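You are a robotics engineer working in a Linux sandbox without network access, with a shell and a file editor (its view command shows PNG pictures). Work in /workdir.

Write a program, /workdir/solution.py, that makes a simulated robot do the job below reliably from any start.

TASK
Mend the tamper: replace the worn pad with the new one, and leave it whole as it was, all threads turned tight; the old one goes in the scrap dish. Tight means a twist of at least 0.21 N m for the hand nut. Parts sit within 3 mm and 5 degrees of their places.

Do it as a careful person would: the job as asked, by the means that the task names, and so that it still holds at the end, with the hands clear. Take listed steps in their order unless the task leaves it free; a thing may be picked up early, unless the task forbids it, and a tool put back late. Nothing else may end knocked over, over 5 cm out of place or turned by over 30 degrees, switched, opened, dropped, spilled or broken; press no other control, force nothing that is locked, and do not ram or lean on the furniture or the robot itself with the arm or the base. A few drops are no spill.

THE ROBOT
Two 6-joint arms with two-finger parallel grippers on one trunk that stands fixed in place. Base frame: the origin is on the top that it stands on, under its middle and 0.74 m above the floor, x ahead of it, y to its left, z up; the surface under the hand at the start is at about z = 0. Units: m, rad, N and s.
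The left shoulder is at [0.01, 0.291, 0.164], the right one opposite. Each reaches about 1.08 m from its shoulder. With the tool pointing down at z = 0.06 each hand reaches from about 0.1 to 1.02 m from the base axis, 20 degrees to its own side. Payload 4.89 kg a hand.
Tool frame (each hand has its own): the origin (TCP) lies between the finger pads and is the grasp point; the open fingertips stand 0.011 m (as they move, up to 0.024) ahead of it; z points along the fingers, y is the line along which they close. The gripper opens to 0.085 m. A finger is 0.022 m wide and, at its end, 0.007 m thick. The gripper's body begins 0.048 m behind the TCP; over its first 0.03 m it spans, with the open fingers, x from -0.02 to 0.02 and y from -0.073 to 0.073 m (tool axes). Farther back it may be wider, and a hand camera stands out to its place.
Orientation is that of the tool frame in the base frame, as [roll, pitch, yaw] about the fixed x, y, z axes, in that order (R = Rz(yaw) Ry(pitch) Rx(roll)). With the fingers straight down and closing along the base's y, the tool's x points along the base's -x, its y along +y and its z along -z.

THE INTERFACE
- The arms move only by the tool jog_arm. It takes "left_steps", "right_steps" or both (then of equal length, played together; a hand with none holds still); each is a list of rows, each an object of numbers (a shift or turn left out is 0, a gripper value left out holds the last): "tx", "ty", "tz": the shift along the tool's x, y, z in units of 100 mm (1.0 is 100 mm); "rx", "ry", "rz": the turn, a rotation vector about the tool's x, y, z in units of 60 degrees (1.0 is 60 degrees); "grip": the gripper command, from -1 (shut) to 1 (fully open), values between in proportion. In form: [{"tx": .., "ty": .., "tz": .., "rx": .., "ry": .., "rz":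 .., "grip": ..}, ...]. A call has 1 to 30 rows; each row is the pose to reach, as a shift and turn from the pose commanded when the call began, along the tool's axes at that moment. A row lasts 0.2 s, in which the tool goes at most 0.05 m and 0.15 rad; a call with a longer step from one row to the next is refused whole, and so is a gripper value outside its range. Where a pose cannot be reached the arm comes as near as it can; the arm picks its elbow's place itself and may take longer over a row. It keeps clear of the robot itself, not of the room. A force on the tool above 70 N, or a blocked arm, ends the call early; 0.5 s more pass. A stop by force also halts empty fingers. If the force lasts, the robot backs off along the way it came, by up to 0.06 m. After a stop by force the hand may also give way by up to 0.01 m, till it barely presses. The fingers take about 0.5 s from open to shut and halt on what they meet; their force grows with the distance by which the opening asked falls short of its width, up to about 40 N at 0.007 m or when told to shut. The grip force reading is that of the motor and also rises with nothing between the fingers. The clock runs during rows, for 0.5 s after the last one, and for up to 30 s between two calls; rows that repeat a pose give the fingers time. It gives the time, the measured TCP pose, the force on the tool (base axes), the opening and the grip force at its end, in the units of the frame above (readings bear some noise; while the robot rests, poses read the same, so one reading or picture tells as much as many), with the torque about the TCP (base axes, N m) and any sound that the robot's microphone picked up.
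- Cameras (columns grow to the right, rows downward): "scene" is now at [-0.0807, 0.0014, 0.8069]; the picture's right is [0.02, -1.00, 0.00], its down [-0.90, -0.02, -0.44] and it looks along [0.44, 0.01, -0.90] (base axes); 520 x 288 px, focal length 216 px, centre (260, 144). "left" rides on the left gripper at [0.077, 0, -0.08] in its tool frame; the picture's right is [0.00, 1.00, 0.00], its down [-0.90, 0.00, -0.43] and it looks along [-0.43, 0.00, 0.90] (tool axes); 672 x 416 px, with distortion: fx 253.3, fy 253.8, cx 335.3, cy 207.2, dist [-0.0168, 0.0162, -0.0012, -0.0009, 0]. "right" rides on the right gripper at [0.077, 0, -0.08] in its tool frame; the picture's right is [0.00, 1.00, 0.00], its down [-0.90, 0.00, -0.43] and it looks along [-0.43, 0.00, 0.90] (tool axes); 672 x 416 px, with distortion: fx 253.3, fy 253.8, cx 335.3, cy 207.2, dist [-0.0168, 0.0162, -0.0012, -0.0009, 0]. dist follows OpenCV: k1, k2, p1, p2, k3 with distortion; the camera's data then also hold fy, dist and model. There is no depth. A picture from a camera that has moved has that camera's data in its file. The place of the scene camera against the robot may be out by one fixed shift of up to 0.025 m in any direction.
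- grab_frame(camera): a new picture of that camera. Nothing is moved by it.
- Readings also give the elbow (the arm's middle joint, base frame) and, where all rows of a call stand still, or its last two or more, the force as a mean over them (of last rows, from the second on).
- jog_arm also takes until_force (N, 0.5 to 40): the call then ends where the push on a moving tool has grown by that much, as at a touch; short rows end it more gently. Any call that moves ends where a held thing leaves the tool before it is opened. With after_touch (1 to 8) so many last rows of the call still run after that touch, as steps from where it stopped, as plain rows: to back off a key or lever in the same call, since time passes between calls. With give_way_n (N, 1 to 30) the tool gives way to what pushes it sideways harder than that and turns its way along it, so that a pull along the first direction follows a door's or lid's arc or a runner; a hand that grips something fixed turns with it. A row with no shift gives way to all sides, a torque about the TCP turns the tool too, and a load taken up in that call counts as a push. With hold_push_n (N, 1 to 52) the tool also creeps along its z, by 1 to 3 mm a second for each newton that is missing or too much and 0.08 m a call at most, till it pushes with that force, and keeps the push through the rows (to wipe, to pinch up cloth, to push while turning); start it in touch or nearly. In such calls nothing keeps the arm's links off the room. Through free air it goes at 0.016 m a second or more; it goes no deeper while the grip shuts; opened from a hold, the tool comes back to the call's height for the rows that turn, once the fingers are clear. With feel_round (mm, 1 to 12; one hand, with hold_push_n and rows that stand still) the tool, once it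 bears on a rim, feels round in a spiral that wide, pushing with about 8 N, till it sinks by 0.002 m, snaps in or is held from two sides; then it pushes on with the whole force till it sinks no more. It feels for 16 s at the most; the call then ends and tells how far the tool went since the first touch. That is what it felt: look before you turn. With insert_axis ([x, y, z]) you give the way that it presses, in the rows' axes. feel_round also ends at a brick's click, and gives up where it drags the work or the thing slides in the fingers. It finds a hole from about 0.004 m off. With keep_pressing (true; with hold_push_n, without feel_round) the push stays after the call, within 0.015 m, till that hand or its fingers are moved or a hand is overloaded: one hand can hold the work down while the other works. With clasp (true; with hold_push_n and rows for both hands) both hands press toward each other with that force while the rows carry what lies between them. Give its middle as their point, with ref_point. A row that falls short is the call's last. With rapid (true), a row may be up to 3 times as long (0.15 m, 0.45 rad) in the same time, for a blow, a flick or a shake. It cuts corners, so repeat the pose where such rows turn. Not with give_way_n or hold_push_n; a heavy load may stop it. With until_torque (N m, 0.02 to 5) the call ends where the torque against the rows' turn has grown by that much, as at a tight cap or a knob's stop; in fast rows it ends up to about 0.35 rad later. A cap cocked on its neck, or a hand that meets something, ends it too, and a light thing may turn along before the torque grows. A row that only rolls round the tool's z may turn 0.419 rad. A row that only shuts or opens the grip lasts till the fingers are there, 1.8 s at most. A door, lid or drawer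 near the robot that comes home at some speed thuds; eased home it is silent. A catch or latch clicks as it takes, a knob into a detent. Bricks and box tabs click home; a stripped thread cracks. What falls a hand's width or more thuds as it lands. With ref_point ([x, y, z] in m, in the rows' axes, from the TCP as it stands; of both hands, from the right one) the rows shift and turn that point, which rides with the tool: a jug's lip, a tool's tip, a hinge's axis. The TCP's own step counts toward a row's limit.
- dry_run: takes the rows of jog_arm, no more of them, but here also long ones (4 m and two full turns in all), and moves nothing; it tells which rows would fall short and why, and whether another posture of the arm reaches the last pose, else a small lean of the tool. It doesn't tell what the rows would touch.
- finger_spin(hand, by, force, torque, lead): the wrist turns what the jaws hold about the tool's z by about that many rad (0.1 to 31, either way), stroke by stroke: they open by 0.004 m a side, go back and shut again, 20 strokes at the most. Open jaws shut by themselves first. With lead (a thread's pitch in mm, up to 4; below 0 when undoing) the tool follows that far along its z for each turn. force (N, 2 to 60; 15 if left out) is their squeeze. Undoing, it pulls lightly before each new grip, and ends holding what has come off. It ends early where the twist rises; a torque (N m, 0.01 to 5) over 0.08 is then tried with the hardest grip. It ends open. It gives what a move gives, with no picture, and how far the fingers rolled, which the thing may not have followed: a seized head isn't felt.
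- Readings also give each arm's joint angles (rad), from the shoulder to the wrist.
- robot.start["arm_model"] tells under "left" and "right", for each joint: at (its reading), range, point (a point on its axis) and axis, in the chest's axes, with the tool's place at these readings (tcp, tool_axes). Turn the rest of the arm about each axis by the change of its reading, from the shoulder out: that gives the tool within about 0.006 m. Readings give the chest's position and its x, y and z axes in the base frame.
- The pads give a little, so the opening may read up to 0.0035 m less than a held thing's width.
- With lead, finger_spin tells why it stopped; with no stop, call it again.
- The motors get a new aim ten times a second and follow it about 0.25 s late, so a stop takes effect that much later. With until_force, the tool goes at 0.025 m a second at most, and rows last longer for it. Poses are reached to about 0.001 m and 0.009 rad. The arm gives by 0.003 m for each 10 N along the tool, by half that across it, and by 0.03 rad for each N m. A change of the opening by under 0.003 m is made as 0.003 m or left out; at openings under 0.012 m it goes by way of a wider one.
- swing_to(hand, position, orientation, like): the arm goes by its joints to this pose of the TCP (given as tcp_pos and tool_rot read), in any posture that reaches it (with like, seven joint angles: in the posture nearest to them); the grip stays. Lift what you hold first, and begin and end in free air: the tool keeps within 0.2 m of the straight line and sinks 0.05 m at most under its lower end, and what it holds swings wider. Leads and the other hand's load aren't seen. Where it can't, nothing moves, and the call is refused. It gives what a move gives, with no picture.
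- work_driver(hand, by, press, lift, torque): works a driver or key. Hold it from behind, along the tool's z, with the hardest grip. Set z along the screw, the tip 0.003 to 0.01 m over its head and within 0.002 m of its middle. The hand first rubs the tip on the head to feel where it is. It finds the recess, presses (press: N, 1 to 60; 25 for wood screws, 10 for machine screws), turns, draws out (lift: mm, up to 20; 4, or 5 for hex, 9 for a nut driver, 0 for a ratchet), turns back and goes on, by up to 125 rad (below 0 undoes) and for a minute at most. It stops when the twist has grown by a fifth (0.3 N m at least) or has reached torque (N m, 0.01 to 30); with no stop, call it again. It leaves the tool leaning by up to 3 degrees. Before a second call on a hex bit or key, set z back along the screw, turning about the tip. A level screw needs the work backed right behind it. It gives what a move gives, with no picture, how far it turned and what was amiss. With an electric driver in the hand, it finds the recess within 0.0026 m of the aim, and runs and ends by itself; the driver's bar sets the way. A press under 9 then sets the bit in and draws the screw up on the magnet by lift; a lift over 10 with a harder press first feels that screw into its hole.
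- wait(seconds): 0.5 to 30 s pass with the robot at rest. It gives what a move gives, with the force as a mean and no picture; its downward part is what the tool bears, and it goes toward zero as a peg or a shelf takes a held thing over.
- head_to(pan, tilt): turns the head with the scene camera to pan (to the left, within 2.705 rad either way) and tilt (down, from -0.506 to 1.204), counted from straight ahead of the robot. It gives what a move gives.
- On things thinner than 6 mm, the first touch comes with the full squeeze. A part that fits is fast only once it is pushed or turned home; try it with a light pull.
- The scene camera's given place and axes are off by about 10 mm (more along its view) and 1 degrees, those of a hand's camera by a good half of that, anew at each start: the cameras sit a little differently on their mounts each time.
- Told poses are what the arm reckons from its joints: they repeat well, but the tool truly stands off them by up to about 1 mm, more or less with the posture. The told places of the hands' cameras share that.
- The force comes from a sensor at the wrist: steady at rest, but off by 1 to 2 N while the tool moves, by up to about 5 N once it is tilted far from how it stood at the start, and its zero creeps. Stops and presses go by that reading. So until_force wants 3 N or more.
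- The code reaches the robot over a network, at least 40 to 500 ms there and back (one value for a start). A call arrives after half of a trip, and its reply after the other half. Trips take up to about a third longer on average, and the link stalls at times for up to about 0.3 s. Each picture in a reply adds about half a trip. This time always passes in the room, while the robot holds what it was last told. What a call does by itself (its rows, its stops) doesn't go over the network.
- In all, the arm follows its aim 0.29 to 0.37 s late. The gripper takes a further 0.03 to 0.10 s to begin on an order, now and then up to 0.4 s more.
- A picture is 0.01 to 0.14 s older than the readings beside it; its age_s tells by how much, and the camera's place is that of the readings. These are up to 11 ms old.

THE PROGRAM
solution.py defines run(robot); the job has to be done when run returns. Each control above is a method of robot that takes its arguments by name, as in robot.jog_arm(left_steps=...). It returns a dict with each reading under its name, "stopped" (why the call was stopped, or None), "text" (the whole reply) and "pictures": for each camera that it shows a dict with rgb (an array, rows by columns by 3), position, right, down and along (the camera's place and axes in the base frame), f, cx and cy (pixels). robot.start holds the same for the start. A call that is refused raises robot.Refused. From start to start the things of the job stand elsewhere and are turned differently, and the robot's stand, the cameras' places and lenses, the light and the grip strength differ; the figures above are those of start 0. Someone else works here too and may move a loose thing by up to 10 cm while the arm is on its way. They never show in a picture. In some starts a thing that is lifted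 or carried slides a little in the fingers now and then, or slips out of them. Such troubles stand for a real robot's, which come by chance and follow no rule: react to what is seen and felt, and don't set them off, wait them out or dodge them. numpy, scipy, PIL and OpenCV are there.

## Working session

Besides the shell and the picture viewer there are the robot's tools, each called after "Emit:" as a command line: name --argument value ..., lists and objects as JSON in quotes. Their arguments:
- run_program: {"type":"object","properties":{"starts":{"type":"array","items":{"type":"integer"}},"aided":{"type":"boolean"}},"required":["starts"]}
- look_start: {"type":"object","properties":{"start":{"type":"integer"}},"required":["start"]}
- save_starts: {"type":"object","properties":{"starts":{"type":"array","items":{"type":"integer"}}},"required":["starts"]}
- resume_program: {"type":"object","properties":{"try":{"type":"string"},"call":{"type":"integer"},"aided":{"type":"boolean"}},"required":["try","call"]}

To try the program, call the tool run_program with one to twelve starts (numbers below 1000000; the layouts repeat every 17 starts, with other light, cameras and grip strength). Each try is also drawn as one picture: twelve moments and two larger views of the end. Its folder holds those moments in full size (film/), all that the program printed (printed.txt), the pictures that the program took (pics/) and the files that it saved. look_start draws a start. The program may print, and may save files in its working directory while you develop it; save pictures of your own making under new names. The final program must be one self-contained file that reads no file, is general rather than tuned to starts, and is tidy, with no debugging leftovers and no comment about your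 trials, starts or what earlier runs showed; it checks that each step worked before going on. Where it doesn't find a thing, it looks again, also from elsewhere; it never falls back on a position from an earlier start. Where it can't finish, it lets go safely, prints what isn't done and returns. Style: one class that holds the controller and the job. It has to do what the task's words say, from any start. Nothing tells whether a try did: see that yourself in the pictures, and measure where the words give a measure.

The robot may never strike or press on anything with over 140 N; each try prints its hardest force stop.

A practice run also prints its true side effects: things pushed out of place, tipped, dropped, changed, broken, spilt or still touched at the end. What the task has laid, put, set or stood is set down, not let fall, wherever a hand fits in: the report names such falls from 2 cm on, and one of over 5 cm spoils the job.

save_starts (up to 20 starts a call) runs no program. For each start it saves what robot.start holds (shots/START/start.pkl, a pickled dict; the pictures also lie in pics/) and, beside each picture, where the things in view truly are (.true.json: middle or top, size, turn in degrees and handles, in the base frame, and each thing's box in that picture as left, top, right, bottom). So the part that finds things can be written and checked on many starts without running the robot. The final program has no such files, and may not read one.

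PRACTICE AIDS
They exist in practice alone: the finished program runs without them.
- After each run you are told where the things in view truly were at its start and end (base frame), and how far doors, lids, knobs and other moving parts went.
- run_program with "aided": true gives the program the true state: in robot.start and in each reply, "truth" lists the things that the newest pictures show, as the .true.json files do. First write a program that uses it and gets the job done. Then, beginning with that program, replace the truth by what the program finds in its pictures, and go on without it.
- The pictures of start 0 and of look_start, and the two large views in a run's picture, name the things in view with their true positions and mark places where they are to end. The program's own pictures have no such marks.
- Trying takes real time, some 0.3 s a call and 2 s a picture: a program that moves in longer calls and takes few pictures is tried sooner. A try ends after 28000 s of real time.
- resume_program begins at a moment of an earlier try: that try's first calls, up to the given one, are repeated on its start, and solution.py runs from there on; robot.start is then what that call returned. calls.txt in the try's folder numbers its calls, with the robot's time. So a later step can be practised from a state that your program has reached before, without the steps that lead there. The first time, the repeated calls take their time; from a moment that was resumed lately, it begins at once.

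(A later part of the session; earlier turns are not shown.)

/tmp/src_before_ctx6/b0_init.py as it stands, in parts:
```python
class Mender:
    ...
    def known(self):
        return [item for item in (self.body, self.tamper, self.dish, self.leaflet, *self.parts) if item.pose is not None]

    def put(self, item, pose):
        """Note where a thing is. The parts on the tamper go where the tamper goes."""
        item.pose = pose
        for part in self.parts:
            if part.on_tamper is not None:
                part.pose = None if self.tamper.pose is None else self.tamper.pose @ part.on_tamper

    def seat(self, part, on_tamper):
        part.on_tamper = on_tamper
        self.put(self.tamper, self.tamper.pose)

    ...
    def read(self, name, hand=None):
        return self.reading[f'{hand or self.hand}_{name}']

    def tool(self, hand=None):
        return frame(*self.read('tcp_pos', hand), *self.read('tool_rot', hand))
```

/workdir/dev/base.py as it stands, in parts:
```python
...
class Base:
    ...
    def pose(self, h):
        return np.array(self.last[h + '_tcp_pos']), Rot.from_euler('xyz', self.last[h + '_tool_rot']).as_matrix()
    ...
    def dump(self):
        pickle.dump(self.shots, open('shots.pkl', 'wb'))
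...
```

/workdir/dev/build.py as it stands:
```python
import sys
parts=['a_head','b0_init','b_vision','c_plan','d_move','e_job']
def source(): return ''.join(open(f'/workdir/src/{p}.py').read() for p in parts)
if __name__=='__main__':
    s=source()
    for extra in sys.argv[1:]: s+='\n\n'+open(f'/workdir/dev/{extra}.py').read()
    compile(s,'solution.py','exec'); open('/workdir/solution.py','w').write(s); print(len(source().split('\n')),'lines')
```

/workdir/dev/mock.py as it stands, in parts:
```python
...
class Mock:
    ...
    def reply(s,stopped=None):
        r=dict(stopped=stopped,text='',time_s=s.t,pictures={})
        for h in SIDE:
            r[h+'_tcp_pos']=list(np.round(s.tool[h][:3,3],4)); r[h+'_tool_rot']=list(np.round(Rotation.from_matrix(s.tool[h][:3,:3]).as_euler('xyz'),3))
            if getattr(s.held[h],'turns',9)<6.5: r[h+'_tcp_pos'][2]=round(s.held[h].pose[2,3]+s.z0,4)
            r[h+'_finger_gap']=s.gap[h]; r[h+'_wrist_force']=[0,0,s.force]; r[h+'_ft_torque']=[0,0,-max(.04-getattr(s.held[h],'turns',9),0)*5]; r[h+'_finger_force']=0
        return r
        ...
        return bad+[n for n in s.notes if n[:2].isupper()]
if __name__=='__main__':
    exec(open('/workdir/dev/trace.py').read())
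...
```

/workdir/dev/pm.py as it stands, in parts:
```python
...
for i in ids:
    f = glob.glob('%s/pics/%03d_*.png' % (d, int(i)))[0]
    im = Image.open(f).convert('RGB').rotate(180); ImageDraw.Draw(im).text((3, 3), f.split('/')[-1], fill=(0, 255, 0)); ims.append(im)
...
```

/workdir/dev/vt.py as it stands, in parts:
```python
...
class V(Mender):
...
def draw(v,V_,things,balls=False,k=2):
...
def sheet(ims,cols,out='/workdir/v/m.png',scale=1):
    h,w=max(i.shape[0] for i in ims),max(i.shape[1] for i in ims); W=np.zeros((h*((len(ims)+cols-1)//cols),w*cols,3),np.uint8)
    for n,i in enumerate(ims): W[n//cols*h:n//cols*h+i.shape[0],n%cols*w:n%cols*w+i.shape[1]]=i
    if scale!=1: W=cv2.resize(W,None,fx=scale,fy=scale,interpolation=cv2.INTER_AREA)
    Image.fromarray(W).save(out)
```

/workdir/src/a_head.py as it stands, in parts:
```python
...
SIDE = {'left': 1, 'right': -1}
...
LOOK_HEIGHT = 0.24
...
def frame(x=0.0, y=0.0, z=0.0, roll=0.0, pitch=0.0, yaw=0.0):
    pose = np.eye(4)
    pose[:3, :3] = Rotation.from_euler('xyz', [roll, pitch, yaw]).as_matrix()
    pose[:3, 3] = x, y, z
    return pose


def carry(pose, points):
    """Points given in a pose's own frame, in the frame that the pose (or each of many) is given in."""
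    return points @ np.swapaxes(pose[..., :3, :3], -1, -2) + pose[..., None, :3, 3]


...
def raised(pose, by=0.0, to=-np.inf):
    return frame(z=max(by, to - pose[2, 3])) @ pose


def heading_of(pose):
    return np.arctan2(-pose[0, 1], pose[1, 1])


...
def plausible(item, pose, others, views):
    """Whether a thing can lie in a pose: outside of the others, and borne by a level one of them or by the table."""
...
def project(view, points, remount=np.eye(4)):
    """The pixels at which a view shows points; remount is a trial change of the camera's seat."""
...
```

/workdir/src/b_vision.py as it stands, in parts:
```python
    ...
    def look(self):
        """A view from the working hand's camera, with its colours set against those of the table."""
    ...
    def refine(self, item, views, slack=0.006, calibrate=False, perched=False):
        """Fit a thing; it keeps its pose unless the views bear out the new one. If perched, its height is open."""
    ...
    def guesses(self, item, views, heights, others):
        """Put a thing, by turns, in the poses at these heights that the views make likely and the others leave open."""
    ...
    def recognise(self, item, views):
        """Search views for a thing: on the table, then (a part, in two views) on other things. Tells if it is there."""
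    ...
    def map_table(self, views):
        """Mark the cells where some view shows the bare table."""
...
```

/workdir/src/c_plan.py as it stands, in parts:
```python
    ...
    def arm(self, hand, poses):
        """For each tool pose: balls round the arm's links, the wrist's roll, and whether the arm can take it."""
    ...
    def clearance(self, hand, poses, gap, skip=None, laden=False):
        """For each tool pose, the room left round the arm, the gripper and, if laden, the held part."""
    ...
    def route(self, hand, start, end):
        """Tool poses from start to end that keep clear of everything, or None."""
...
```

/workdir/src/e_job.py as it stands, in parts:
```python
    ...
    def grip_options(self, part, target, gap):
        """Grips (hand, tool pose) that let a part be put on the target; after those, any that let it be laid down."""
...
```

View /workdir/v/pm.png

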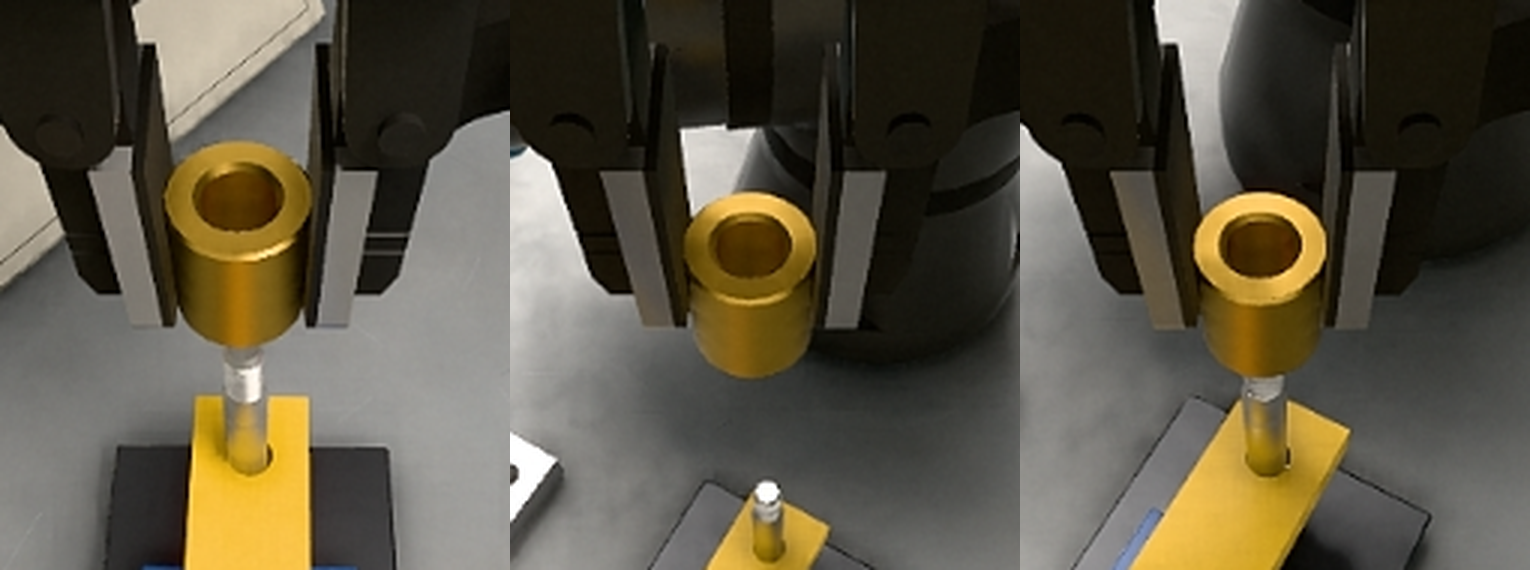

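```bash
cd /workdir; for d in runs/01[1246]_*; do python3 - "$d" <<'EOF'
import sys,re,os
d=sys.argv[1]
if not os.path.exists(d+'/log.txt'): sys.exit()
out=[]
for l in open(d+'/log.txt'):
    m=re.search(r'\*([a-z ]+) d\(([-\d.]+) ([-\d.]+) ([-\d.]+)\) y([-\d.]+) t([\d.]+)',l)
    if m and (abs(float(m[4]))>2.5 or abs(float(m[6]))>2.5): out.append('%s %s(%s %s %s t%s)'%(l.split()[0],m[1],m[2],m[3],m[4],m[6]))
    if '!!' in l: out.append(l.split()[0]+' '+l.split('Error')[-1].strip()[2:40])
if out: print(d[5:],' | '.join(out)[:700])
EOF
done
```

```text
011_start17 942.5 the fingers did not close on the hand 
011_start18 126.9 the hand nut sticks') | 131.5 stopped in row 6 (right hand): the for | 134.0 the hand nut slipped out of the finger | 170.0 the hand nut is nowhere to be seen') | 208.4 the hand nut is nowhere to be seen') | 246.5 the hand nut is nowhere to be seen') | 246.5 the hand nut is nowhere to be seen'))
011_start20 428.3 top bar(0.7 0.8 -3.6 t0) | 521.6 guide bar(0.5 1.5 -3.4 t0) | 597.7 the new pad slid in the fingers') | 603.1 new pad(1.7 -9.0 -4.7 t28) | 606.0 new pad(2.9 -9.0 -11.8 t37) | 611.3 the new pad met something on its way d | 617.5 new pad(3.1 -8.8 -12.3 t36) | 620.4 new pad(6.5 -1.6 -26.6 t48) | 625.3 the new pad met something on its way d | 632.4 new pad(4.0 -2.0 -23.6 t53) | 637.6 the new pad met something on its way d | 645.2 new pad(1.2 -4.0 -21.9 t58) | 648.0 new pad(0.8 -7.8 -25.3 t58) | 651.0 new pad(-2.6 -11.7 -10.2 t44) | 656.6 the new pad met something on its way d | 664.9 new pad(-9.0 -8.4 -10.9 t44) | 670.7 the new pad met something on its way d | 670.7 the new pad met somethi
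011_start22 289.1 the hand nut sticks') | 293.7 stopped in row 6 (right hand): the for | 298.3 stopped in row 4 (right hand): the for | 302.9 stopped in row 4 (right hand): the for | 307.5 stopped in row 4 (right hand): the for | 312.2 stopped in row 4 (right hand): the for | 312.2 stopped in row 4 (right hand): the for | 316.9 stopped in row 4 (right hand): the for
011_start23 401.1 spacer(-0.9 1.8 -3.9 t15) | 518.4 the new pad slid in the fingers') | 522.9 new pad(-4.1 -0.7 5.3 t21) | 546.4 the new pad slid in the fingers') | 550.3 new pad(9.7 -6.9 -8.3 t34) | 554.5 the new pad met something on its way d | 559.5 new pad(9.4 -6.5 -8.6 t34) | 561.0 new pad(9.0 -5.8 -13.0 t38) | 561.0 no way to set the new pad down') | 565.0 no way to set the new pad down') | 566.4 no way to set the new pad down') | 566.4 no way to set the new pad down')) | 567.7 no way to set the new pad down')
011_start24 537.3 the new pad slid in the fingers') | 541.7 new pad(6.8 7.8 -4.7 t32) | 544.0 new pad(5.7 8.0 -6.6 t31) | 547.2 new pad(6.2 -0.9 -25.3 t47) | 547.2 no way to set the new pad down') | 552.3 no way to set the new pad down') | 553.8 no way to set the new pad down') | 555.3 no way to set the new pad down') | 556.8 no way to set the new pad down') | 556.8 no way to set the new pad down')) | 558.3 no way to set the new pad down')
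011_start25 120.5 the right camera could not be calibrat
011_start26 197.2 the hand nut sticks') | 202.1 stopped in row 7 (right hand): the for | 206.4 stopped in row 4 (right hand): the for | 211.1 stopped in row 4 (right hand): the for | 215.3 the arm fell short of its aim') | 219.6 stopped in row 3 (right hand): the for | 219.6 stopped in row 3 (right hand): the for | 224.2 the arm fell short of its aim')
011_start27 459.4 spacer(-0.5 4.1 -15.5 t16) | 462.0 spacer(-0.5 4.4 2.6 t3) | 535.5 worn pad(-0.0 0.7 -4.1 t0) | 538.0 worn pad(0.1 1.4 -4.3 t0) | 568.9 the new pad slid in the fingers') | 573.8 new pad(10.6 -2.2 -10.5 t40) | 573.8 no way to set the new pad down') | 578.5 no way to set the new pad down') | 580.1 no way to set the new pad down') | 581.7 no way to set the new pad down') | 583.4 no way to set the new pad down') | 583.4 no way to set the new pad down')) | 585.1 no way to set the new pad down')
011_start29 516.3 the new pad slid in the fingers') | 522.5 new pad(2.9 4.0 -4.5 t23) | 524.5 new pad(-3.5 3.1 10.4 t15) | 554.0 the new pad slid in the fingers') | 559.7 new pad(6.6 7.0 -9.0 t33) | 559.7 no way to set the new pad down') | 563.6 no way to set the new pad down') | 565.0 no way to set the new pad down') | 566.4 no way to set the new pad down') | 566.4 no way to set the new pad down')) | 567.9 no way to set the new pad down')
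011_start30 438.9 the spacer slipped out of the fingers' | 485.5 the spacer is nowhere to be seen') | 531.8 the spacer is nowhere to be seen') | 578.1 the spacer is nowhere to be seen') | 624.7 the spacer is nowhere to be seen') | 671.2 the spacer is nowhere to be seen') | 671.2 the spacer is nowhere to be seen'))
011_start32 561.9 the new pad slid in the fingers') | 566.6 new pad(10.0 -1.5 -5.7 t32) | 569.3 new pad(4.5 5.8 -28.2 t47) | 571.3 the arm fell short of its aim') | 579.4 new pad(4.4 5.4 -27.7 t50) | 579.4 no way to set the new pad down') | 584.9 no way to set the new pad down') | 586.5 no way to set the new pad down') | 588.1 no way to set the new pad down') | 588.1 no way to set the new pad down')) | 589.8 no way to set the new pad down')
012_start36 1067.9 the hand nut does not catch its thread
012_start38 710.5 the fingers did not close on the hand 
012_start42 576.6 the new pad slipped out of the fingers | 840.6 no way to set the top bar down') | 874.2 the top bar slipped out of the fingers | 925.4 no way to set the top bar down') | 975.0 top bar(-0.5 0.4 0.2 t26)
012_start45 743.2 the hand nut does not catch its thread
012_start46 536.5 the worn pad slipped out of the finger | 576.6 worn pad(1.7 0.9 -3.0 t4) | 579.1 worn pad(1.0 1.0 -3.0 t4) | 664.4 guide bar(0.5 0.3 -4.3 t0) | 666.7 guide bar(0.2 0.6 -3.8 t0) | 739.9 the spacer slipped out of the fingers' | 815.4 the spacer has to be stood on the tabl
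012_start49 515.2 the new pad slipped out of the fingers
012_start50 521.2 no way to set the worn pad down') | 578.8 no way to grip the worn pad') | 615.5 no way to grip the worn pad') | 652.0 no way to grip the worn pad') | 688.8 no way to grip the worn pad') | 722.5 no way to grip the worn pad') | 756.7 no way to grip the worn pad') | 808.1 no way to grip the worn pad')
014_start49 568.9 guide bar(-0.3 -1.4 -3.0 t0) | 570.6 guide bar(0.4 -1.2 -3.5 t0)
014_start54 215.8 the hand nut slipped out of the finger | 529.9 the new pad slipped out of the fingers
014_start56 641.0 the fingers met something on their way
014_start58 398.9 the spacer slipped out of the fingers'
014_start61 421.3 the top bar slipped out of the fingers | 650.6 new pad(1.9 2.5 -21.1 t0) | 652.9 new pad(2.1 2.5 -20.9 t0) | 688.4 the new pad does not go home') | 702.0 the new pad met something on its way d | 715.6 the new pad met something on its way d | 729.6 the new pad met something on its way d | 743.2 the new pad met something on its way d | 757.0 the new pad met something on its way d | 771.6 the new pad met something on its way d | 787.5 the new pad met something on its way d | 793.3 the new pad slipped out of the fingers
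016_start53 509.6 the worn pad slipped out of the finger | 750.6 the fingers did not close on the worn  | 773.1 the fingers did not close on the worn  | 1100.5 the fingers did not close on the worn  | 1131.2 the fingers did not close on the worn  | 1160.7 the fingers did not close on the worn  | 1181.0 the fingers did not close on the worn  | 1203.5 the fingers did not close on the worn 
016_start57 366.6 the hand nut slipped out of the finger | 585.4 the worn pad slipped out of the finger | 705.5 no way to grip the worn pad') | 776.7 no way to grip the worn pad') | 888.9 no way to grip the worn pad') | 980.0 no way to grip the worn pad') | 1096.8 no way to grip the worn pad') | 1212.6 no way to grip the worn pad') | 1346.5 no way to grip the worn pad')
016_start59 514.2 the spacer slipped out of the fingers' | 620.9 the worn pad slipped out of the finger | 694.4 worn pad(3.6 5.7 3.0 t24) | 696.9 worn pad(3.1 5.3 2.8 t24) | 739.6 the new pad slipped out of the fingers | 825.5 the guide bar slipped out of the finge | 1039.9 the hand nut slipped out of the finger | 1079.0 hand nut(5.4 2.2 3.5 t40) | 1081.2 hand nut(5.3 2.6 2.7 t41) | 1107.4 stopped in row 9 (right hand): the hel
016_start60 701.4 the worn pad slipped out of the finger | 773.9 the new pad slipped out of the fingers | 1145.9 no way to grip the new pad') | 1371.8 no way to grip the new pad') | 1710.3 no way to grip the new pad') | 2087.2 no way to grip the new pad') | 2227.5 the new pad has to be stood on the tab | 2238.6 the new pad touched too early on its w | 2360.1 the spacer slipped out of the fingers' | 2383.9 no way to grip the spacer') | 2444.0 no way to grip the spacer') | 2510.4 no way to grip the spacer') | 2597.1 no way to grip the spacer') | 2705.6 no way to grip the spacer') | 2830.8 no way to grip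 the spacer') | 2925.8 no way to grip the spacer')
016_start61 571.8 the worn pad slipped out of the finger | 699.3 no way to grip the worn pad') | 857.8 the fingers did not close on the worn  | 888.9 the fingers did not close on the worn  | 911.3 the fingers did not close on the worn  | 935.2 the fingers did not close on the worn  | 957.8 the fingers did not close on the worn  | 980.1 the fingers did not close on the worn 
016_start62 221.2 the hand nut slipped out of the finger | 497.0 the fingers did not close on the hand  | 1007.6 no way to grip the hand nut') | 1290.5 the fingers did not close on the hand  | 1730.6 no way to grip the hand nut') | 1977.0 no way to grip the hand nut') | 2278.2 the fingers did not close on the hand  | 2720.1 the fingers did not close on the hand 
016_start63 349.7 the top bar slipped out of the fingers | 534.7 the worn pad slipped out of the finger | 594.0 the fingers did not close on the worn  | 618.6 the fingers did not close on the worn  | 636.0 the fingers did not close on the worn  | 659.8 the fingers did not close on the worn  | 686.5 the fingers did not close on the worn  | 703.8 the fingers did not close on the worn  | 730.3 the fingers did not close on the worn 
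016_start65 467.0 the spacer slipped out of the fingers' | 562.0 the worn pad slipped out of the finger | 775.0 no way to grip the worn pad') | 911.0 no way to grip the worn pad') | 1156.4 the fingers did not close on the worn  | 1177.3 the fingers did not close on the worn  | 1204.6 the fingers did not close on the worn  | 1235.2 the fingers did not close on the worn  | 1253.7 the fingers did not close on the worn 
016_start66 362.5 the spacer slipped out of the fingers' | 463.4 the guide bar slipped out of the finge | 529.1 the worn pad slipped out of the finger | 595.4 the new pad slipped out of the fingers | 953.6 no way to grip the new pad') | 1433.4 no way to grip the new pad') | 1687.5 the fingers did not close on the new p | 1705.8 the fingers did not close on the new p | 1724.3 the fingers did not close on the new p | 1740.4 the fingers did not close on the new p | 1758.9 the fingers did not close on the new p
016_start68 239.9 the hand nut slipped out of the finger | 382.3 the hand nut slipped out of the finger | 455.1 the top bar slipped out of the fingers | 593.5 the guide bar slipped out of the finge | 675.3 the worn pad slipped out of the finger | 798.7 no way to grip the worn pad') | 924.8 the fingers did not close on the worn  | 944.5 the fingers did not close on the worn  | 967.0 the fingers did not close on the worn  | 989.7 the fingers did not close on the worn  | 1009.5 the fingers did not close on the worn  | 1109.4 no way to grip the worn pad')
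016_start69 243.5 the hand nut slipped out of the finger | 403.2 the hand nut touched too early on its  | 474.9 the top bar slipped out of the fingers | 508.3 no way to grip the top bar') | 553.4 no way to grip the top bar') | 581.0 no way to grip the top bar') | 612.6 no way to grip the top bar') | 643.5 no way to grip the top bar') | 697.1 no way to grip the top bar') | 721.1 no way to grip the top bar')
016_start70 211.1 the hand nut slipped out of the finger | 366.7 the hand nut slipped out of the finger | 438.0 the top bar slipped out of the fingers | 486.0 the spacer slipped out of the fingers' | 546.5 the fingers met something on their way | 562.2 the fingers met something on their way | 580.7 the fingers met something on their way | 598.6 the fingers met something on their way | 617.2 the fingers met something on their way | 634.8 the fingers met something on their way | 651.3 the fingers met something on their way
```

```bash
cd /workdir; cat dev/vt.py dev/rv.py dev/t19.py dev/butter.py; ls runs/018_start74/pics | grep png | head -70 | tr '\n' ' '; ls shots | tr '\n' ' '
```

```text
"""offline vision test bench on real pictures, with the full source"""
import sys,pickle,time,numpy as np,cv2
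sys.path.insert(0,'/workdir/dev')
from PIL import Image
import build
exec(compile(build.source(),'solution.py','exec'))
class Stub:
    class Refused(Exception): pass
    def __init__(self,k): self.start=pickle.load(open('/workdir/shots/%d/start.pkl'%(k%17),'rb'))
    def grab_frame(self,camera): return dict(pictures={camera:self.s})
class V(Mender):
    def __init__(self,k=0): super().__init__(Stub(k))
    def view(self,s):
        self.robot.s=s; self.hand=s['cam']; self.reading=s['read']
        return self.look()
def truthpose(t,z=None): return frame(t['centre'][0],t['centre'][1],t['foot_top_z'][0] if z is None else z,yaw=np.radians(t['yaw']))
def draw(v,V_,things,balls=False,k=2):
    im=np.ascontiguousarray(cv2.resize((v.rgb*115).clip(0,255).astype(np.uint8),None,fx=k,fy=k,interpolation=cv2.INTER_CUBIC))
    t=V_.trace([x for x in things if x.pose is not None],v,0); p=project(v,t[:,:3]); ok=norm(p-t[:,3:5],axis=1)<1.1
    for q,o in zip(p,ok): cv2.circle(im,tuple(np.rint(((q+.5)*k-.5)*16).astype(int)),12,(0,255,0) if o else (255,0,255),-1,cv2.LINE_AA,4)
    if balls:
        B=gripper_balls(v.gap)
        for b in B[B[:,0]<.04]:
            c=carry(v.tool,b[None,:3])[0]; d=c-camera_of(v)[:3,3]; e1=np.cross(d,[.3,.5,.8]); e1/=norm(e1); e2=np.cross(d,e1); e2/=norm(e2)
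            r=b[3]/np.sqrt(max(1-(b[3]/norm(d))**2,.05)); a=np.linspace(0,2*PI,40)[:,None]
            q=project(v,c+r*(np.cos(a)*e1+np.sin(a)*e2)); q=q[np.isfinite(q).all(1)].clip(-3000,3000)
            if len(q): cv2.polylines(im,[np.rint(q*k).astype(np.int32)],False,(0,255,255),1)
    return im[::-1,::-1]
def sheet(ims,cols,out='/workdir/v/m.png',scale=1):
    h,w=max(i.shape[0] for i in ims),max(i.shape[1] for i in ims); W=np.zeros((h*((len(ims)+cols-1)//cols),w*cols,3),np.uint8)
    for n,i in enumerate(ims): W[n//cols*h:n//cols*h+i.shape[0],n%cols*w:n%cols*w+i.shape[1]]=i
    if scale!=1: W=cv2.resize(W,None,fx=scale,fy=scale,interpolation=cv2.INTER_AREA)
    Image.fromarray(W).save(out)
"""replay of recorded views: rv.load('011_start17') -> list of (record, Mender with the state then, view)"""
import sys,os
os.environ['OMP_NUM_THREADS']='1'; os.environ['OPENBLAS_NUM_THREADS']='1'
exec(open('/workdir/dev/vt.py').read())
def records(run):
    f=open('/workdir/runs/%s/views.pkl'%run,'rb')
    while True:
        try: yield pickle.load(f)
        except EOFError: return
def restore(r,k):
    m=V(k); fresh=dict(vars(m)); st=r['state']
    for key in('mount','grey','calibrated','camera_to_tool','hand','grasp'): setattr(m,key,st[key])
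    old=[st['tamper'],st['dish'],st['leaflet'],*st['parts']]
    for a,b in zip([m.tamper,m.dish,m.leaflet,*m.parts],old):
        a.pose,a.home,a.on_tamper=b.pose,b.home,b.on_tamper
        if b is st['held']: m.held=a
        if b.name=='worn pad': a.name=b.name; a.solids[0].colour,a.solids[1].colour=BROWN,BROWN
    m.reading=r['reading']; m.robot.s=r['picture']
    return m,m.look()
"""best true and best false candidates for dropped parts in recorded view pairs: t19.py RUN START,START pairs"""
exec(open('/workdir/dev/rv.py').read())
import re
def mid(p): return carry(p.pose,np.mean(bounds(p,np.eye(4)),0)[None])[0]
for k in sys.argv[2].split(','):
    run='%s_start%s'%(sys.argv[1],k); L=open('/workdir/runs/%s/log.txt'%run).read().split('\n'); R=list(records(run))
    looks=[]; n=0; name=None
    for l in L:
        g=re.search(r'LOOK (\d+)',l)
        if g: looks.append(int(g[1]))
        g=re.search(r'the (.*) slipped',l)
        if g: name=g[1]; n=0
        g=re.search(r'recognise\((.*), \[view view\]\) -> (\w+) (.*)',l)
        if g and g[1]==name and n<int(sys.argv[3]):
            n+=1; a,b=looks[-2:]
            _,v1=restore(R[a],int(k)); m,v2=restore(R[b],int(k)); views=[v1,v2]
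            P=[p for p in m.parts if p.name==name and p.on_tamper is None]
            T=[t for i in (b,a,b+1,b+2,b+3) if i<len(R) for t in R[i]['truth'] or [] if 'centre' in t and t['name']==name.replace('new ','')]
            def loose(p): return min([norm(mid(p)[:2]-t['centre'][:2]) for t in T]+[9])
            if not P: continue
            p=max(P,key=loose)
            T=[t for t in T if all(norm(mid(o)-t['centre'])>.012 for o in m.parts if o is not p and o.pose is not None and o.name.split()[-1]==name.split()[-1])]
            t=T[0] if T else dict(centre=[9,9,9],tilt=-1); others=[o for o in m.known() if o is not p]; p.good_fit=0; t0=time.time(); out=''
            for heights in ([0.],PERCHES):
                true,false=(0,''),(0,'')
                for h in m.guesses(p,views,heights,others):
                    q=m.refine(p,views,.012,False,h>0)+.1*upright(p)
                    if not plausible(p,p.pose,others,views): continue
                    tilt=np.degrees(np.arccos(p.pose[2,2])); e=norm(mid(p)-t['centre'])*1000; dt=abs(tilt-t['tilt'])
                    if not p.round or p.name=='spacer': dt=min(dt,abs(180-dt))
                    if e<6 and dt<15: true=max(true,(q,'t%.0f'%tilt))
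                    else: false=max(false,(q,'t%.0f e%.0f'%(tilt,e)))
                out+=' | true %.2f %s false %.2f %s'%(*true,*false)
            print('%s %d,%d %s t%d'%(k,a,b,name,t['tilt']),[len(m.in_sight(v,np.array([t['centre']])+[0,0,.025]).nonzero()[0]) for v in views],out,'%.0fs'%(time.time()-t0),flush=True)
def butter(m):
    """Practice only: lets carried parts fall now and then, to try the recovery."""
    rng = np.random.default_rng(int(abs(np.asarray(m.robot.start['pictures']['scene']['rgb'], int).sum())) % 100003)
    jog, persist = m.jog, m.persist
    due = [False]
    def persist_(step, *a):
        due[0] = bool(a) and rng.random() < (0.9 if 'pad' in a[0].name else 0.3)
        return persist(step, *a)
    def jog_(rows, **guard):
        last = rows[-1]
        if due[0] and m.held and not guard and len(rows) > 3 and np.hypot(last.get('tx', 0), last.get('ty', 0)) > 0.6 and not m.threaded(m.held) and len(rows) < 27:
            due[0] = False
            k = int(rng.integers(0, len(rows) - 1))
            rows = [dict(r) for r in rows] + [dict(last)] * 2
            rows[k] = dict(rows[k], grip=(m.held.width + 0.008) / 0.0425 - 1); rows[k + 3] = dict(rows[k + 3], grip=-1)
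            m.say('DROP', m.held.name, 'row', k, 'of', len(rows) - 2)
        return jog(rows, **guard)
    m.jog, m.persist = jog_, persist_
000_left.png 000_right.png 000_scene.png 006_left.png 010_left.png 014_left.png 019_left.png 023_left.png 026_left.png 030_left.png 033_left.png 037_left.png 041_left.png 044_left.png 048_left.png 052_left.png 057_right.png 061_right.png 064_right.png 068_right.png 073_right.png 077_right.png 080_right.png 084_right.png 087_right.png 091_right.png 094_right.png 098_right.png 101_right.png 106_right.png 108_right.png 164_right.png 166_right.png 218_right.png 220_right.png 232_right.png 235_right.png 238_right.png 241_right.png 246_right.png 248_right.png 265_right.png 267_right.png 278_right.png 280_right.png 296_right.png 300_left.png 303_left.png 308_right.png 312_left.png 317_right.png 320_right.png 324_left.png 329_right.png 334_left.png 338_right.png 341_right.png 345_right.png 348_right.png 351_right.png 355_right.png 359_left.png 362_left.png 366_left.png 369_left.png 374_right.png 380_right.png 382_right.png 395_right.png 397_right.png 0 1 10 11 12 13 14 15 16 2 3 4 5 6 7 8 9 
```

```bash
cd /workdir; cat > dev/t20.py <<'EOF'
"""replay of a plain run's pictures (start 74)"""
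exec(open('/workdir/dev/rv.py').read())
import json,glob
D='/workdir/runs/018_start74/pics/'
def pic(i):
    f=glob.glob(D+'%03d_*.png'%i)[0]; s=json.load(open(f[:-3]+'json')); s['rgb']=np.array(Image.open(f).convert('RGB')); return f.split('_')[-1][:-4],s
m=V(6)
for h in SIDE:
    s=json.load(open(D+'000_%s.json'%h))
m.reading=dict(m.reading)
def view(i,gap=.085):
    m.hand,m.robot.s=pic(i); m.reading[m.hand+'_finger_gap']=gap; return m.look()
m.put(m.tamper,frame(.278,.180,yaw=np.arctan2(.111-.249,.326-.230)))
for ids in ((6,10,14,19,23,26,30,33,37,41,44,48,52),(57,61,64,68,73,77,80,84,87,91,94,98,101)):
    vs=[view(i) for i in ids]
    for sl in(.025,.012,.006): q=m.refine(m.tamper,vs,sl,calibrate=True)
    m.calibrated.add(m.hand); print(m.hand,q,m.tamper.pose[:2,3],np.round(m.mount[m.hand][:3,3],4))
    for v in vs: v.calibrated=True
    if m.leaflet.pose is None: print(m.recognise(m.leaflet,vs[:1]),m.recognise(m.dish,vs[:1]))
if m.dish.pose is None: print(m.recognise(m.dish,vs[:1]))
for p,xy in zip(m.nuts,((.166,-.049),(.404,-.023))): p.on_tamper=None; p.pose=frame(*xy)
m.top_bar.on_tamper=None; m.top_bar.pose=frame(.187,.097,yaw=heading_of(m.tamper.pose))
sp=m.spacers[0]; sp.on_tamper=None; sp.pose=frame(.33,-.17)
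pickle.dump({k:v for k,v in vars(m).items() if k!='robot'},open('/tmp/s74.pkl','wb'))
def test(ids,true):
    views=[view(i,.04) for i in ids]; others=[o for o in m.known() if o is not sp]; keep=sp.pose; out=[]
    for h in m.guesses(sp,views,[0.],others):
        g=sp.pose; sp.good_fit=0; q=m.refine(sp,views,.012); sp.good_fit=.43
        mid=carry(sp.pose,np.array([[0,0,.012]]))[0]
        if norm(mid[:2]-true)<.03: out.append((round(q,2),'t%.0f'%np.degrees(np.arccos(sp.pose[2,2])),np.round(mid*1000).tolist(),round(np.degrees(heading_of(sp.pose))),plausible(sp,sp.pose,others,views),sp.pose))
    out.sort(key=lambda o:-o[0]); print(ids,[o[:5] for o in out[:4]]); 
    if out: sp.pose=out[0][5]
    ims=[]
    for v in views:
        im=draw(v,m,[sp],k=8); c=project(v,np.array([[*true,.011]]))[0]*8; x,y=int(im.shape[1]-c[0]),int(im.shape[0]-c[1]); ims.append(im[max(y-180,0):y+180,max(x-180,0):x+180])
    sp.pose=keep; return ims
if __name__=='__main__':
    ims=[]
    for ids in((597,600),(600,603),(603,607)): ims+=test(ids,(.306,-.227))
    for ids in((300,303),(531,534),(537,540)): ims+=test(ids,(.275,-.10))
    sheet(ims,4)
EOF
time python3 dev/t20.py
```

```text
left 0.8588139697967557 [0.27863524 0.18046507] [-0.0086 -0.0011 -0.0027]
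True False
right 0.8817232506220026 [0.27892361 0.1798675 ] [-0.003   0.0016  0.0008]
True
(597, 600) [(np.float64(0.6), 't34', [306.0, -226.0, 16.0], -118, np.True_), (np.float64(0.59), 't34', [306.0, -226.0, 16.0], -118, np.True_), (np.float64(0.42), 't34', [308.0, -225.0, 16.0], 56, np.True_), (np.float64(0.41), 't34', [305.0, -229.0, 16.0], 72, np.True_)]
(600, 603) [(np.float64(0.56), 't34', [306.0, -227.0, 16.0], -123, np.True_), (np.float64(0.55), 't34', [306.0, -227.0, 16.0], -116, np.True_), (np.float64(0.44), 't90', [304.0, -226.0, 11.0], 161, np.True_), (np.float64(0.44), 't90', [304.0, -226.0, 11.0], -19, np.True_)]
(603, 607) [(np.float64(0.66), 't34', [305.0, -227.0, 16.0], -131, np.True_), (np.float64(0.54), 't34', [305.0, -226.0, 16.0], -135, np.True_), (np.float64(0.41), 't90', [310.0, -229.0, 11.0], 168, np.True_), (np.float64(0.41), 't90', [310.0, -229.0, 11.0], -12, np.True_)]
(300, 303) []
(531, 534) [(np.float64(0.9), 't90', [274.0, -96.0, 11.0], -173, np.True_), (np.float64(0.9), 't90', [274.0, -96.0, 11.0], 7, np.True_), (np.float64(0.9), 't90', [274.0, -96.0, 11.0], -173, np.True_), (np.float64(0.9), 't90', [274.0, -96.0, 11.0], 7, np.True_)]
(537, 540) [(np.float64(0.9), 't90', [274.0, -96.0, 11.0], -174, np.True_), (np.float64(0.9), 't90', [274.0, -96.0, 11.0], 6, np.True_), (np.float64(0.9), 't90', [274.0, -96.0, 11.0], -174, np.True_), (np.float64(0.9), 't90', [274.0, -96.0, 11.0], 6, np.True_)]
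real	0m36.641s
user	0m35.524s
sys	0m0.696s
```

View /workdir/v/m.png

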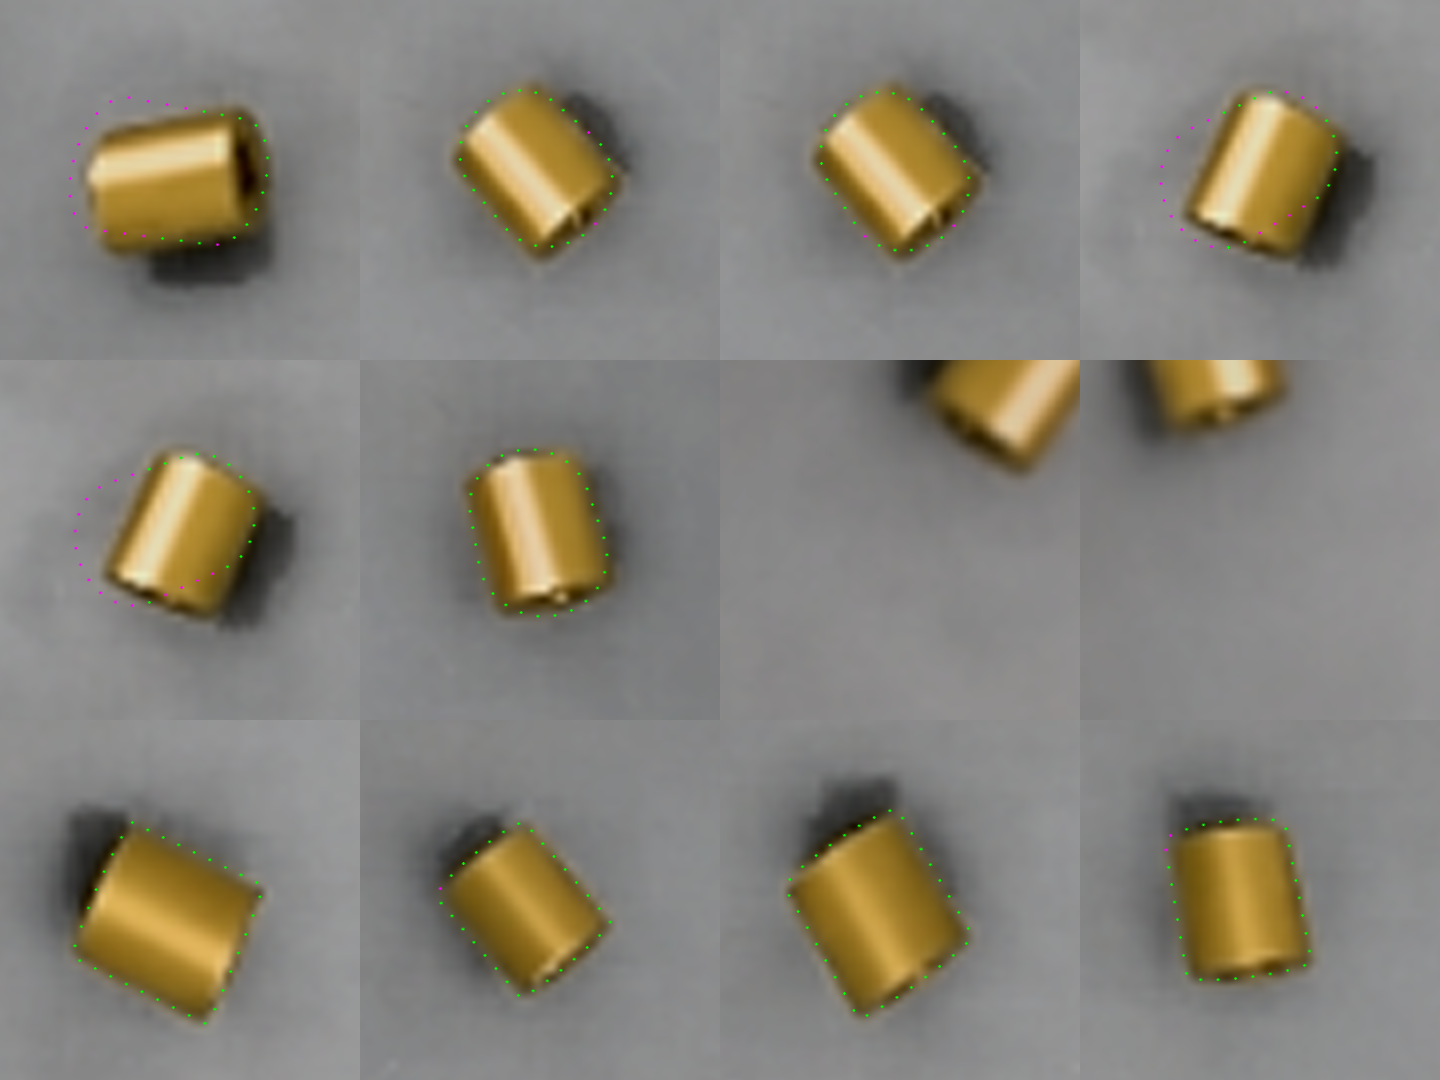

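```bash
cd /workdir; for d in runs/011_start30 runs/012_start4[269] runs/014_start5[48] runs/014_start61; do echo == $d; grep -h -B3 "slipped" $d/log.txt | grep -v '^--' | cut -c1-150 | grep -v in_reach | tail -9; done 2>&1 | cut -c1-140 | head -70; grep -h "left the\|leaves\|the hel" runs/01[24]_*/raw.txt | cut -c1-330
```

```text
== runs/011_start30
 436.3   carry_to(None)
 436.3    approach(<generator object Mender)
 438.9     !! approach(<generator object Mender) RuntimeError('the spacer slipped out of the fingers')
== runs/012_start42
 571.9   rise(-0.0596, 0.01, until_force=8) -> False right <0.1947 0.4086 0.0540 h137.0 t0.5> F [-0.6, -0.2, 0.7] T 0.01 g 0.0315
 573.1  set_gap(0) -> None right <0.1947 0.4086 0.0542 h137.0 t0.5> F [-0.4, -0.5, 1.3] T 0.01 g 0.0141
 573.1  lift(new pad)
 576.6    !! rise(0.06, 0.01, until_force=15) RuntimeError('the new pad slipped out of the fingers')
 870.6   rise(-0.0597, 0.01, until_force=8) -> False left <0.3553 0.3353 0.0263 h-120.1 t0.5> F [-0.5, 0.3, 0.6] T -0.01 g 0.0483
 872.4  set_gap(0) -> None left <0.3551 0.3352 0.0265 h-120.1 t0.3> F [-1.2, 0.6, 1.0] T -0.09 g 0.03
 872.4  lift(top bar)
 874.2    !! rise(0.06, 0.01, until_force=15) RuntimeError('the top bar slipped out of the fingers')
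== runs/012_start46
 529.2   rise(-0.1212, 0.01, until_force=8) -> False right <0.4094 0.0880 0.0700 h-43.3 t0.1> F [-0.9, -0.1, -0.5] T 0.02 g 0.032
 530.6  set_gap(0) -> None right <0.4093 0.0880 0.0701 h-43.3 t0.1> F [-1.0, -0.1, -0.1] T 0.02 g 0.014
 530.6  lift(worn pad)
 536.5    !! rise(0.1206, 0.01, until_force=15) RuntimeError('the worn pad slipped out of the fingers')
 734.9   rise(-0.0599, 0.01, until_force=8) -> False right <0.3073 0.1442 0.0278 h16.7 t0.1> F [-1.0, 0.1, -0.1] T 0.0 g 0.04
 736.2  set_gap(0) -> None right <0.3072 0.1442 0.0279 h16.7 t0.0> F [-1.0, 0.0, 0.1] T 0.0 g 0.022
 736.2  lift(spacer)
 739.9    !! rise(0.06, 0.01, until_force=15) RuntimeError('the spacer slipped out of the fingers')
== runs/012_start49
 511.4   rise(-0.0602, 0.01, until_force=8) -> False right <0.2695 0.2464 0.0544 h79.3 t0.2> F [-0.1, 0.1, 0.0] T 0.01 g 0.0317
 512.5  set_gap(0) -> None right <0.2694 0.2465 0.0546 h79.3 t0.3> F [-0.1, -0.3, 0.4] T 0.0 g 0.0139
 512.5  lift(new pad)
 515.2    !! rise(0.06, 0.01, until_force=15) RuntimeError('the new pad slipped out of the fingers')
== runs/014_start54
 213.5   carry_to(None)
 213.5    approach(<generator object Mender)
 215.8     !! approach(<generator object Mender) RuntimeError('the hand nut slipped out of the fingers')
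 526.8   rise(-0.06, 0.01, until_force=8) -> False right <0.2702 0.1693 0.0552 h58.5 t0.3> F [0.2, 0.4, 0.1] T 0.01 g 0.0317
 527.8  set_gap(0) -> None right <0.2702 0.1692 0.0553 h58.5 t0.3> F [-0.2, 0.1, 0.4] T 0.01 g 0.0137
 527.8  lift(new pad)
 529.9    !! rise(0.06, 0.01, until_force=15) RuntimeError('the new pad slipped out of the fingers')
== runs/014_start58
 396.5   carry_to(None)
 396.5    approach(<generator object Mender)
 398.9     !! approach(<generator object Mender) RuntimeError('the spacer slipped out of the fingers')
== runs/014_start61
 417.1   rise(-0.0478, 0.01, until_force=8) -> False right <0.3879 0.1599 0.1136 h100.2 t0.3> F [0.5, 0.1, -0.1] T 0.02 g 0.0475
 418.7  set_gap(0) -> None right <0.3880 0.1599 0.1138 h100.2 t0.2> F [0.2, -0.4, 0.3] T -0.01 g 0.03
 418.7  lift(top bar)
 421.3    !! rise(0.0482, 0.01, until_force=15) RuntimeError('the top bar slipped out of the fingers')
 791.1    carry_to(None)
 791.1     approach(<generator object Mender)
 793.3      !! approach(<generator object Mender) RuntimeError('the new pad slipped out of the fingers')
317 576.6 jog_arm right 8 {'tx': -0.005, 'tz': -0.6} {'until_force': 15} [0.1945, 0.4086, 0.1144] [3.138, 0.007, -0.75] [-0.7, -0.4, -0.3] [0.06, -0.11, -0.01] 0.0 32.0 stopped in row 8 (right hand): the held thing left the tool; the commanded pose is now the measured one 
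486 874.2 jog_arm left 8 {'tx': 0.005, 'tz': -0.6} {'until_force': 15} [0.3552, 0.3352, 0.0534] [3.14, -0.005, 1.045] [-0.5, 0.2, -0.5] [0.0, -0.06, -0.02] 0.0 28.0 stopped in row 4 (left hand): the held thing left the tool; the commanded pose is now the measured one 
265 536.5 jog_arm right 14 {'tz': -1.21} {'until_force': 15} [0.4094, 0.0877, 0.1911] [3.14, 0.002, 2.386] [-0.6, 0.2, -0.8] [-0.01, -0.1, 0.0] 0.0 27.0 stopped in row 14 (right hand): the held thing left the tool; the commanded pose is now the measured one time_s: 536.5 | left_tcp_pos: [0.4997, 0.2032, 0.7991] | left_tool_rot: 
376 739.9 jog_arm right 8 {'tz': -0.6} {'until_force': 15} [0.3073, 0.144, 0.0875] [-3.141, 0.002, -2.85] [-0.8, 0.2, -0.8] [0.0, -0.12, -0.01] 0.0 28.1 stopped in row 8 (right hand): the held thing left the tool; the commanded pose is now the measured one 
276 515.2 jog_arm right 8 {'tz': -0.6} {'until_force': 15} [0.2693, 0.2465, 0.1064] [3.138, 0.004, -1.758] [-0.8, -0.6, -0.5] [0.1, -0.11, 0.0] 0.0 32.2 stopped in row 7 (right hand): the held thing left the tool; the commanded pose is now the measured one 
134 215.8 jog_arm right 11 {'tx': -0.705, 'ty': 3.62, 'tz': 0.77, 'rz': 0.5}  [0.5215, -0.0589, 0.0994] [-3.138, 0.007, 0.149] [-0.7, 0.5, -0.5] [-0.09, -0.1, 0.0] 0.0 33.2 stopped in row 9 (right hand): the held thing left the tool; the commanded pose is now the measured one 
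316 529.9 jog_arm right 8 {'tx': 0.005, 'tz': -0.6} {'until_force': 15} [0.27, 0.1691, 0.0938] [3.14, -0.005, -2.121] [-0.3, 0.4, -0.3] [-0.06, -0.03, -0.01] 0.0 32.5 stopped in row 5 (right hand): the held thing left the tool; the commanded pose is now the measured one 
208 398.9 jog_arm right 8 {'tx': -0.775, 'ty': 0.879, 'tz': 0.752, 'rx': -0.008}  [0.3322, 0.2648, 0.0881] [3.138, -0.004, -2.203] [1.1, -0.5, 0.7] [0.08, 0.19, 0.02] 0.0 23.9 stopped in row 8 (right hand): the held thing left the tool; the commanded pose is now the measured one time_s: 398.9 | left_tcp_pos: [0.4995, 0.1997, 0.8
200 421.3 jog_arm right 6 {'tz': -0.48} {'until_force': 15} [0.3877, 0.16, 0.1593] [3.14, -0.002, -1.393] [-0.1, 0.4, -0.6] [-0.07, -0.03, -0.02] 0.0 33.1 stopped in row 5 (right hand): the held thing left the tool; the commanded pose is now the measured one 
354 793.3 jog_arm right 5 {'tx': 0.986, 'ty': -1.09, 'tz': 0.081, 'ry': 0.008}  [0.236, 0.0246, 0.115] [3.142, 0.002, -2.239] [-0.8, 0.1, -0.2] [-0.02, -0.12, 0.01] 0.0 32.2 stopped in row 5 (right hand): the held thing left the tool; the commanded pose is now the measured one 
```

```bash
cd /workdir; cat > dev/t21.py <<'EOF'
exec(open('/workdir/dev/rv.py').read())
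m=V(6); st=pickle.load(open('/tmp/s74.pkl','rb')); vars(m).update(st); m.map_table([m.view]); m.bare[:]=True
m.reading=dict(m.reading)
for h in SIDE:
    P=m.parking[h]; m.reading[h+'_tcp_pos']=P[:3,3]; m.reading[h+'_tool_rot']=Rotation.from_matrix(P[:3,:3]).as_euler('xyz'); m.reading[h+'_finger_gap']=.04
sp=m.spacers[0]; m.seat(sp,sp.home); print(sp.pose[:3,3],m.leaflet.pose[:2,3],heading_of(m.leaflet.pose),m.shoulder); m.hand='right'; m.failures=4
def d(p): return '%s h%.0f t%.0f'%(np.round(p[:3,3],3),np.degrees(heading_of(p)),np.degrees(np.arccos(-p[2,2])))
for hand,pose in islice(m.grip_options(sp,m.tamper,.04),60):
    if hand=='left':
        hi=raised(pose,to=LOOK_HEIGHT); way=m.route(hand,m.tool(hand),hi)
        print(hand,d(pose),None if way is None else (len(way),np.round(m.clearance(hand,way,.04).min(),3)))
        if way and '-v' in sys.argv:
            for p in way: print('    ',d(p),np.round(m.clearance(hand,[p],.04),3),np.round(m.arm(hand,p[None]).roll,2))
    else: print(hand,d(pose))
EOF
python3 dev/t21.py | head -50
```

```text
[0.20217725 0.29093052 0.064     ] [0.58582117 0.04825283] -1.652164261278559 {'left': array([0.06  , 0.42  , 0.1639]), 'right': array([ 0.06  , -0.42  ,  0.1639])}
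right [0.202 0.291 0.092] h35 t0
right [0.202 0.291 0.092] h95 t0
right [0.202 0.291 0.092] h-145 t0
right [0.202 0.291 0.092] h-55 t0
right [0.202 0.291 0.092] h125 t0
right [0.2   0.294 0.091] h125 t17
left [0.204 0.288 0.091] h-55 t17 (16, np.float64(0.07))
right [0.202 0.291 0.092] h-85 t0
right [0.199 0.293 0.091] h155 t17
right [0.203 0.286 0.091] h95 t23
right [0.202 0.291 0.092] h65 t0
right [0.204 0.288 0.091] h-55 t17
right [0.202 0.291 0.092] h155 t0
right [0.199 0.289 0.091] h-145 t17
left [0.206 0.285 0.09 ] h-55 t32 (16, np.float64(0.07))
right [0.202 0.291 0.092] h-175 t0
right [0.202 0.295 0.091] h95 t17
left [0.202 0.287 0.091] h-85 t17 (17, np.float64(0.07))
right [0.206 0.289 0.091] h-25 t17
left [0.206 0.294 0.091] h-145 t23 (22, np.float64(0.02))
right [0.207 0.289 0.091] h155 t23
right [0.209 0.291 0.09 ] h5 t32
left [0.206 0.289 0.091] h-25 t17 (16, np.float64(0.07))
left [0.205 0.287 0.091] h125 t23 (19, np.float64(0.07))
right [0.198 0.291 0.091] h-175 t17
left [0.203 0.284 0.09 ] h-85 t32 (17, np.float64(0.07))
right [0.202 0.287 0.091] h-85 t17
left [0.203 0.286 0.091] h95 t23 (16, np.float64(0.07))
left [0.209 0.291 0.09 ] h5 t32 (16, np.float64(0.057))
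right [0.202 0.296 0.091] h-85 t23
right [0.204 0.294 0.091] h65 t17
right [0.205 0.287 0.091] h125 t23
right [0.205 0.293 0.091] h35 t17
right [0.202 0.298 0.09 ] h95 t32
right [0.2   0.286 0.091] h65 t23
right [0.205 0.297 0.09 ] h65 t32
right [0.206 0.291 0.091] h5 t17
right [0.208 0.288 0.09 ] h-25 t32
right [0.206 0.285 0.09 ] h-55 t32
left [0.2   0.286 0.091] h65 t23 (17, np.float64(0.07))
left [0.207 0.289 0.091] h155 t23 (24, np.float64(0.07))
right [0.203 0.282 0.088] h-85 t46
right [0.206 0.294 0.091] h-145 t23
right [0.197 0.287 0.09 ] h-145 t32
right [0.207 0.291 0.091] h-175 t23
left [0.199 0.285 0.09 ] h-115 t32 (20, np.float64(0.07))
right [0.203 0.284 0.09 ] h-85 t32
left [0.195 0.286 0.088] h-145 t46 (23, np.float64(0.066))
left [0.198 0.283 0.088] h-115 t46 (21, np.float64(0.07))
```

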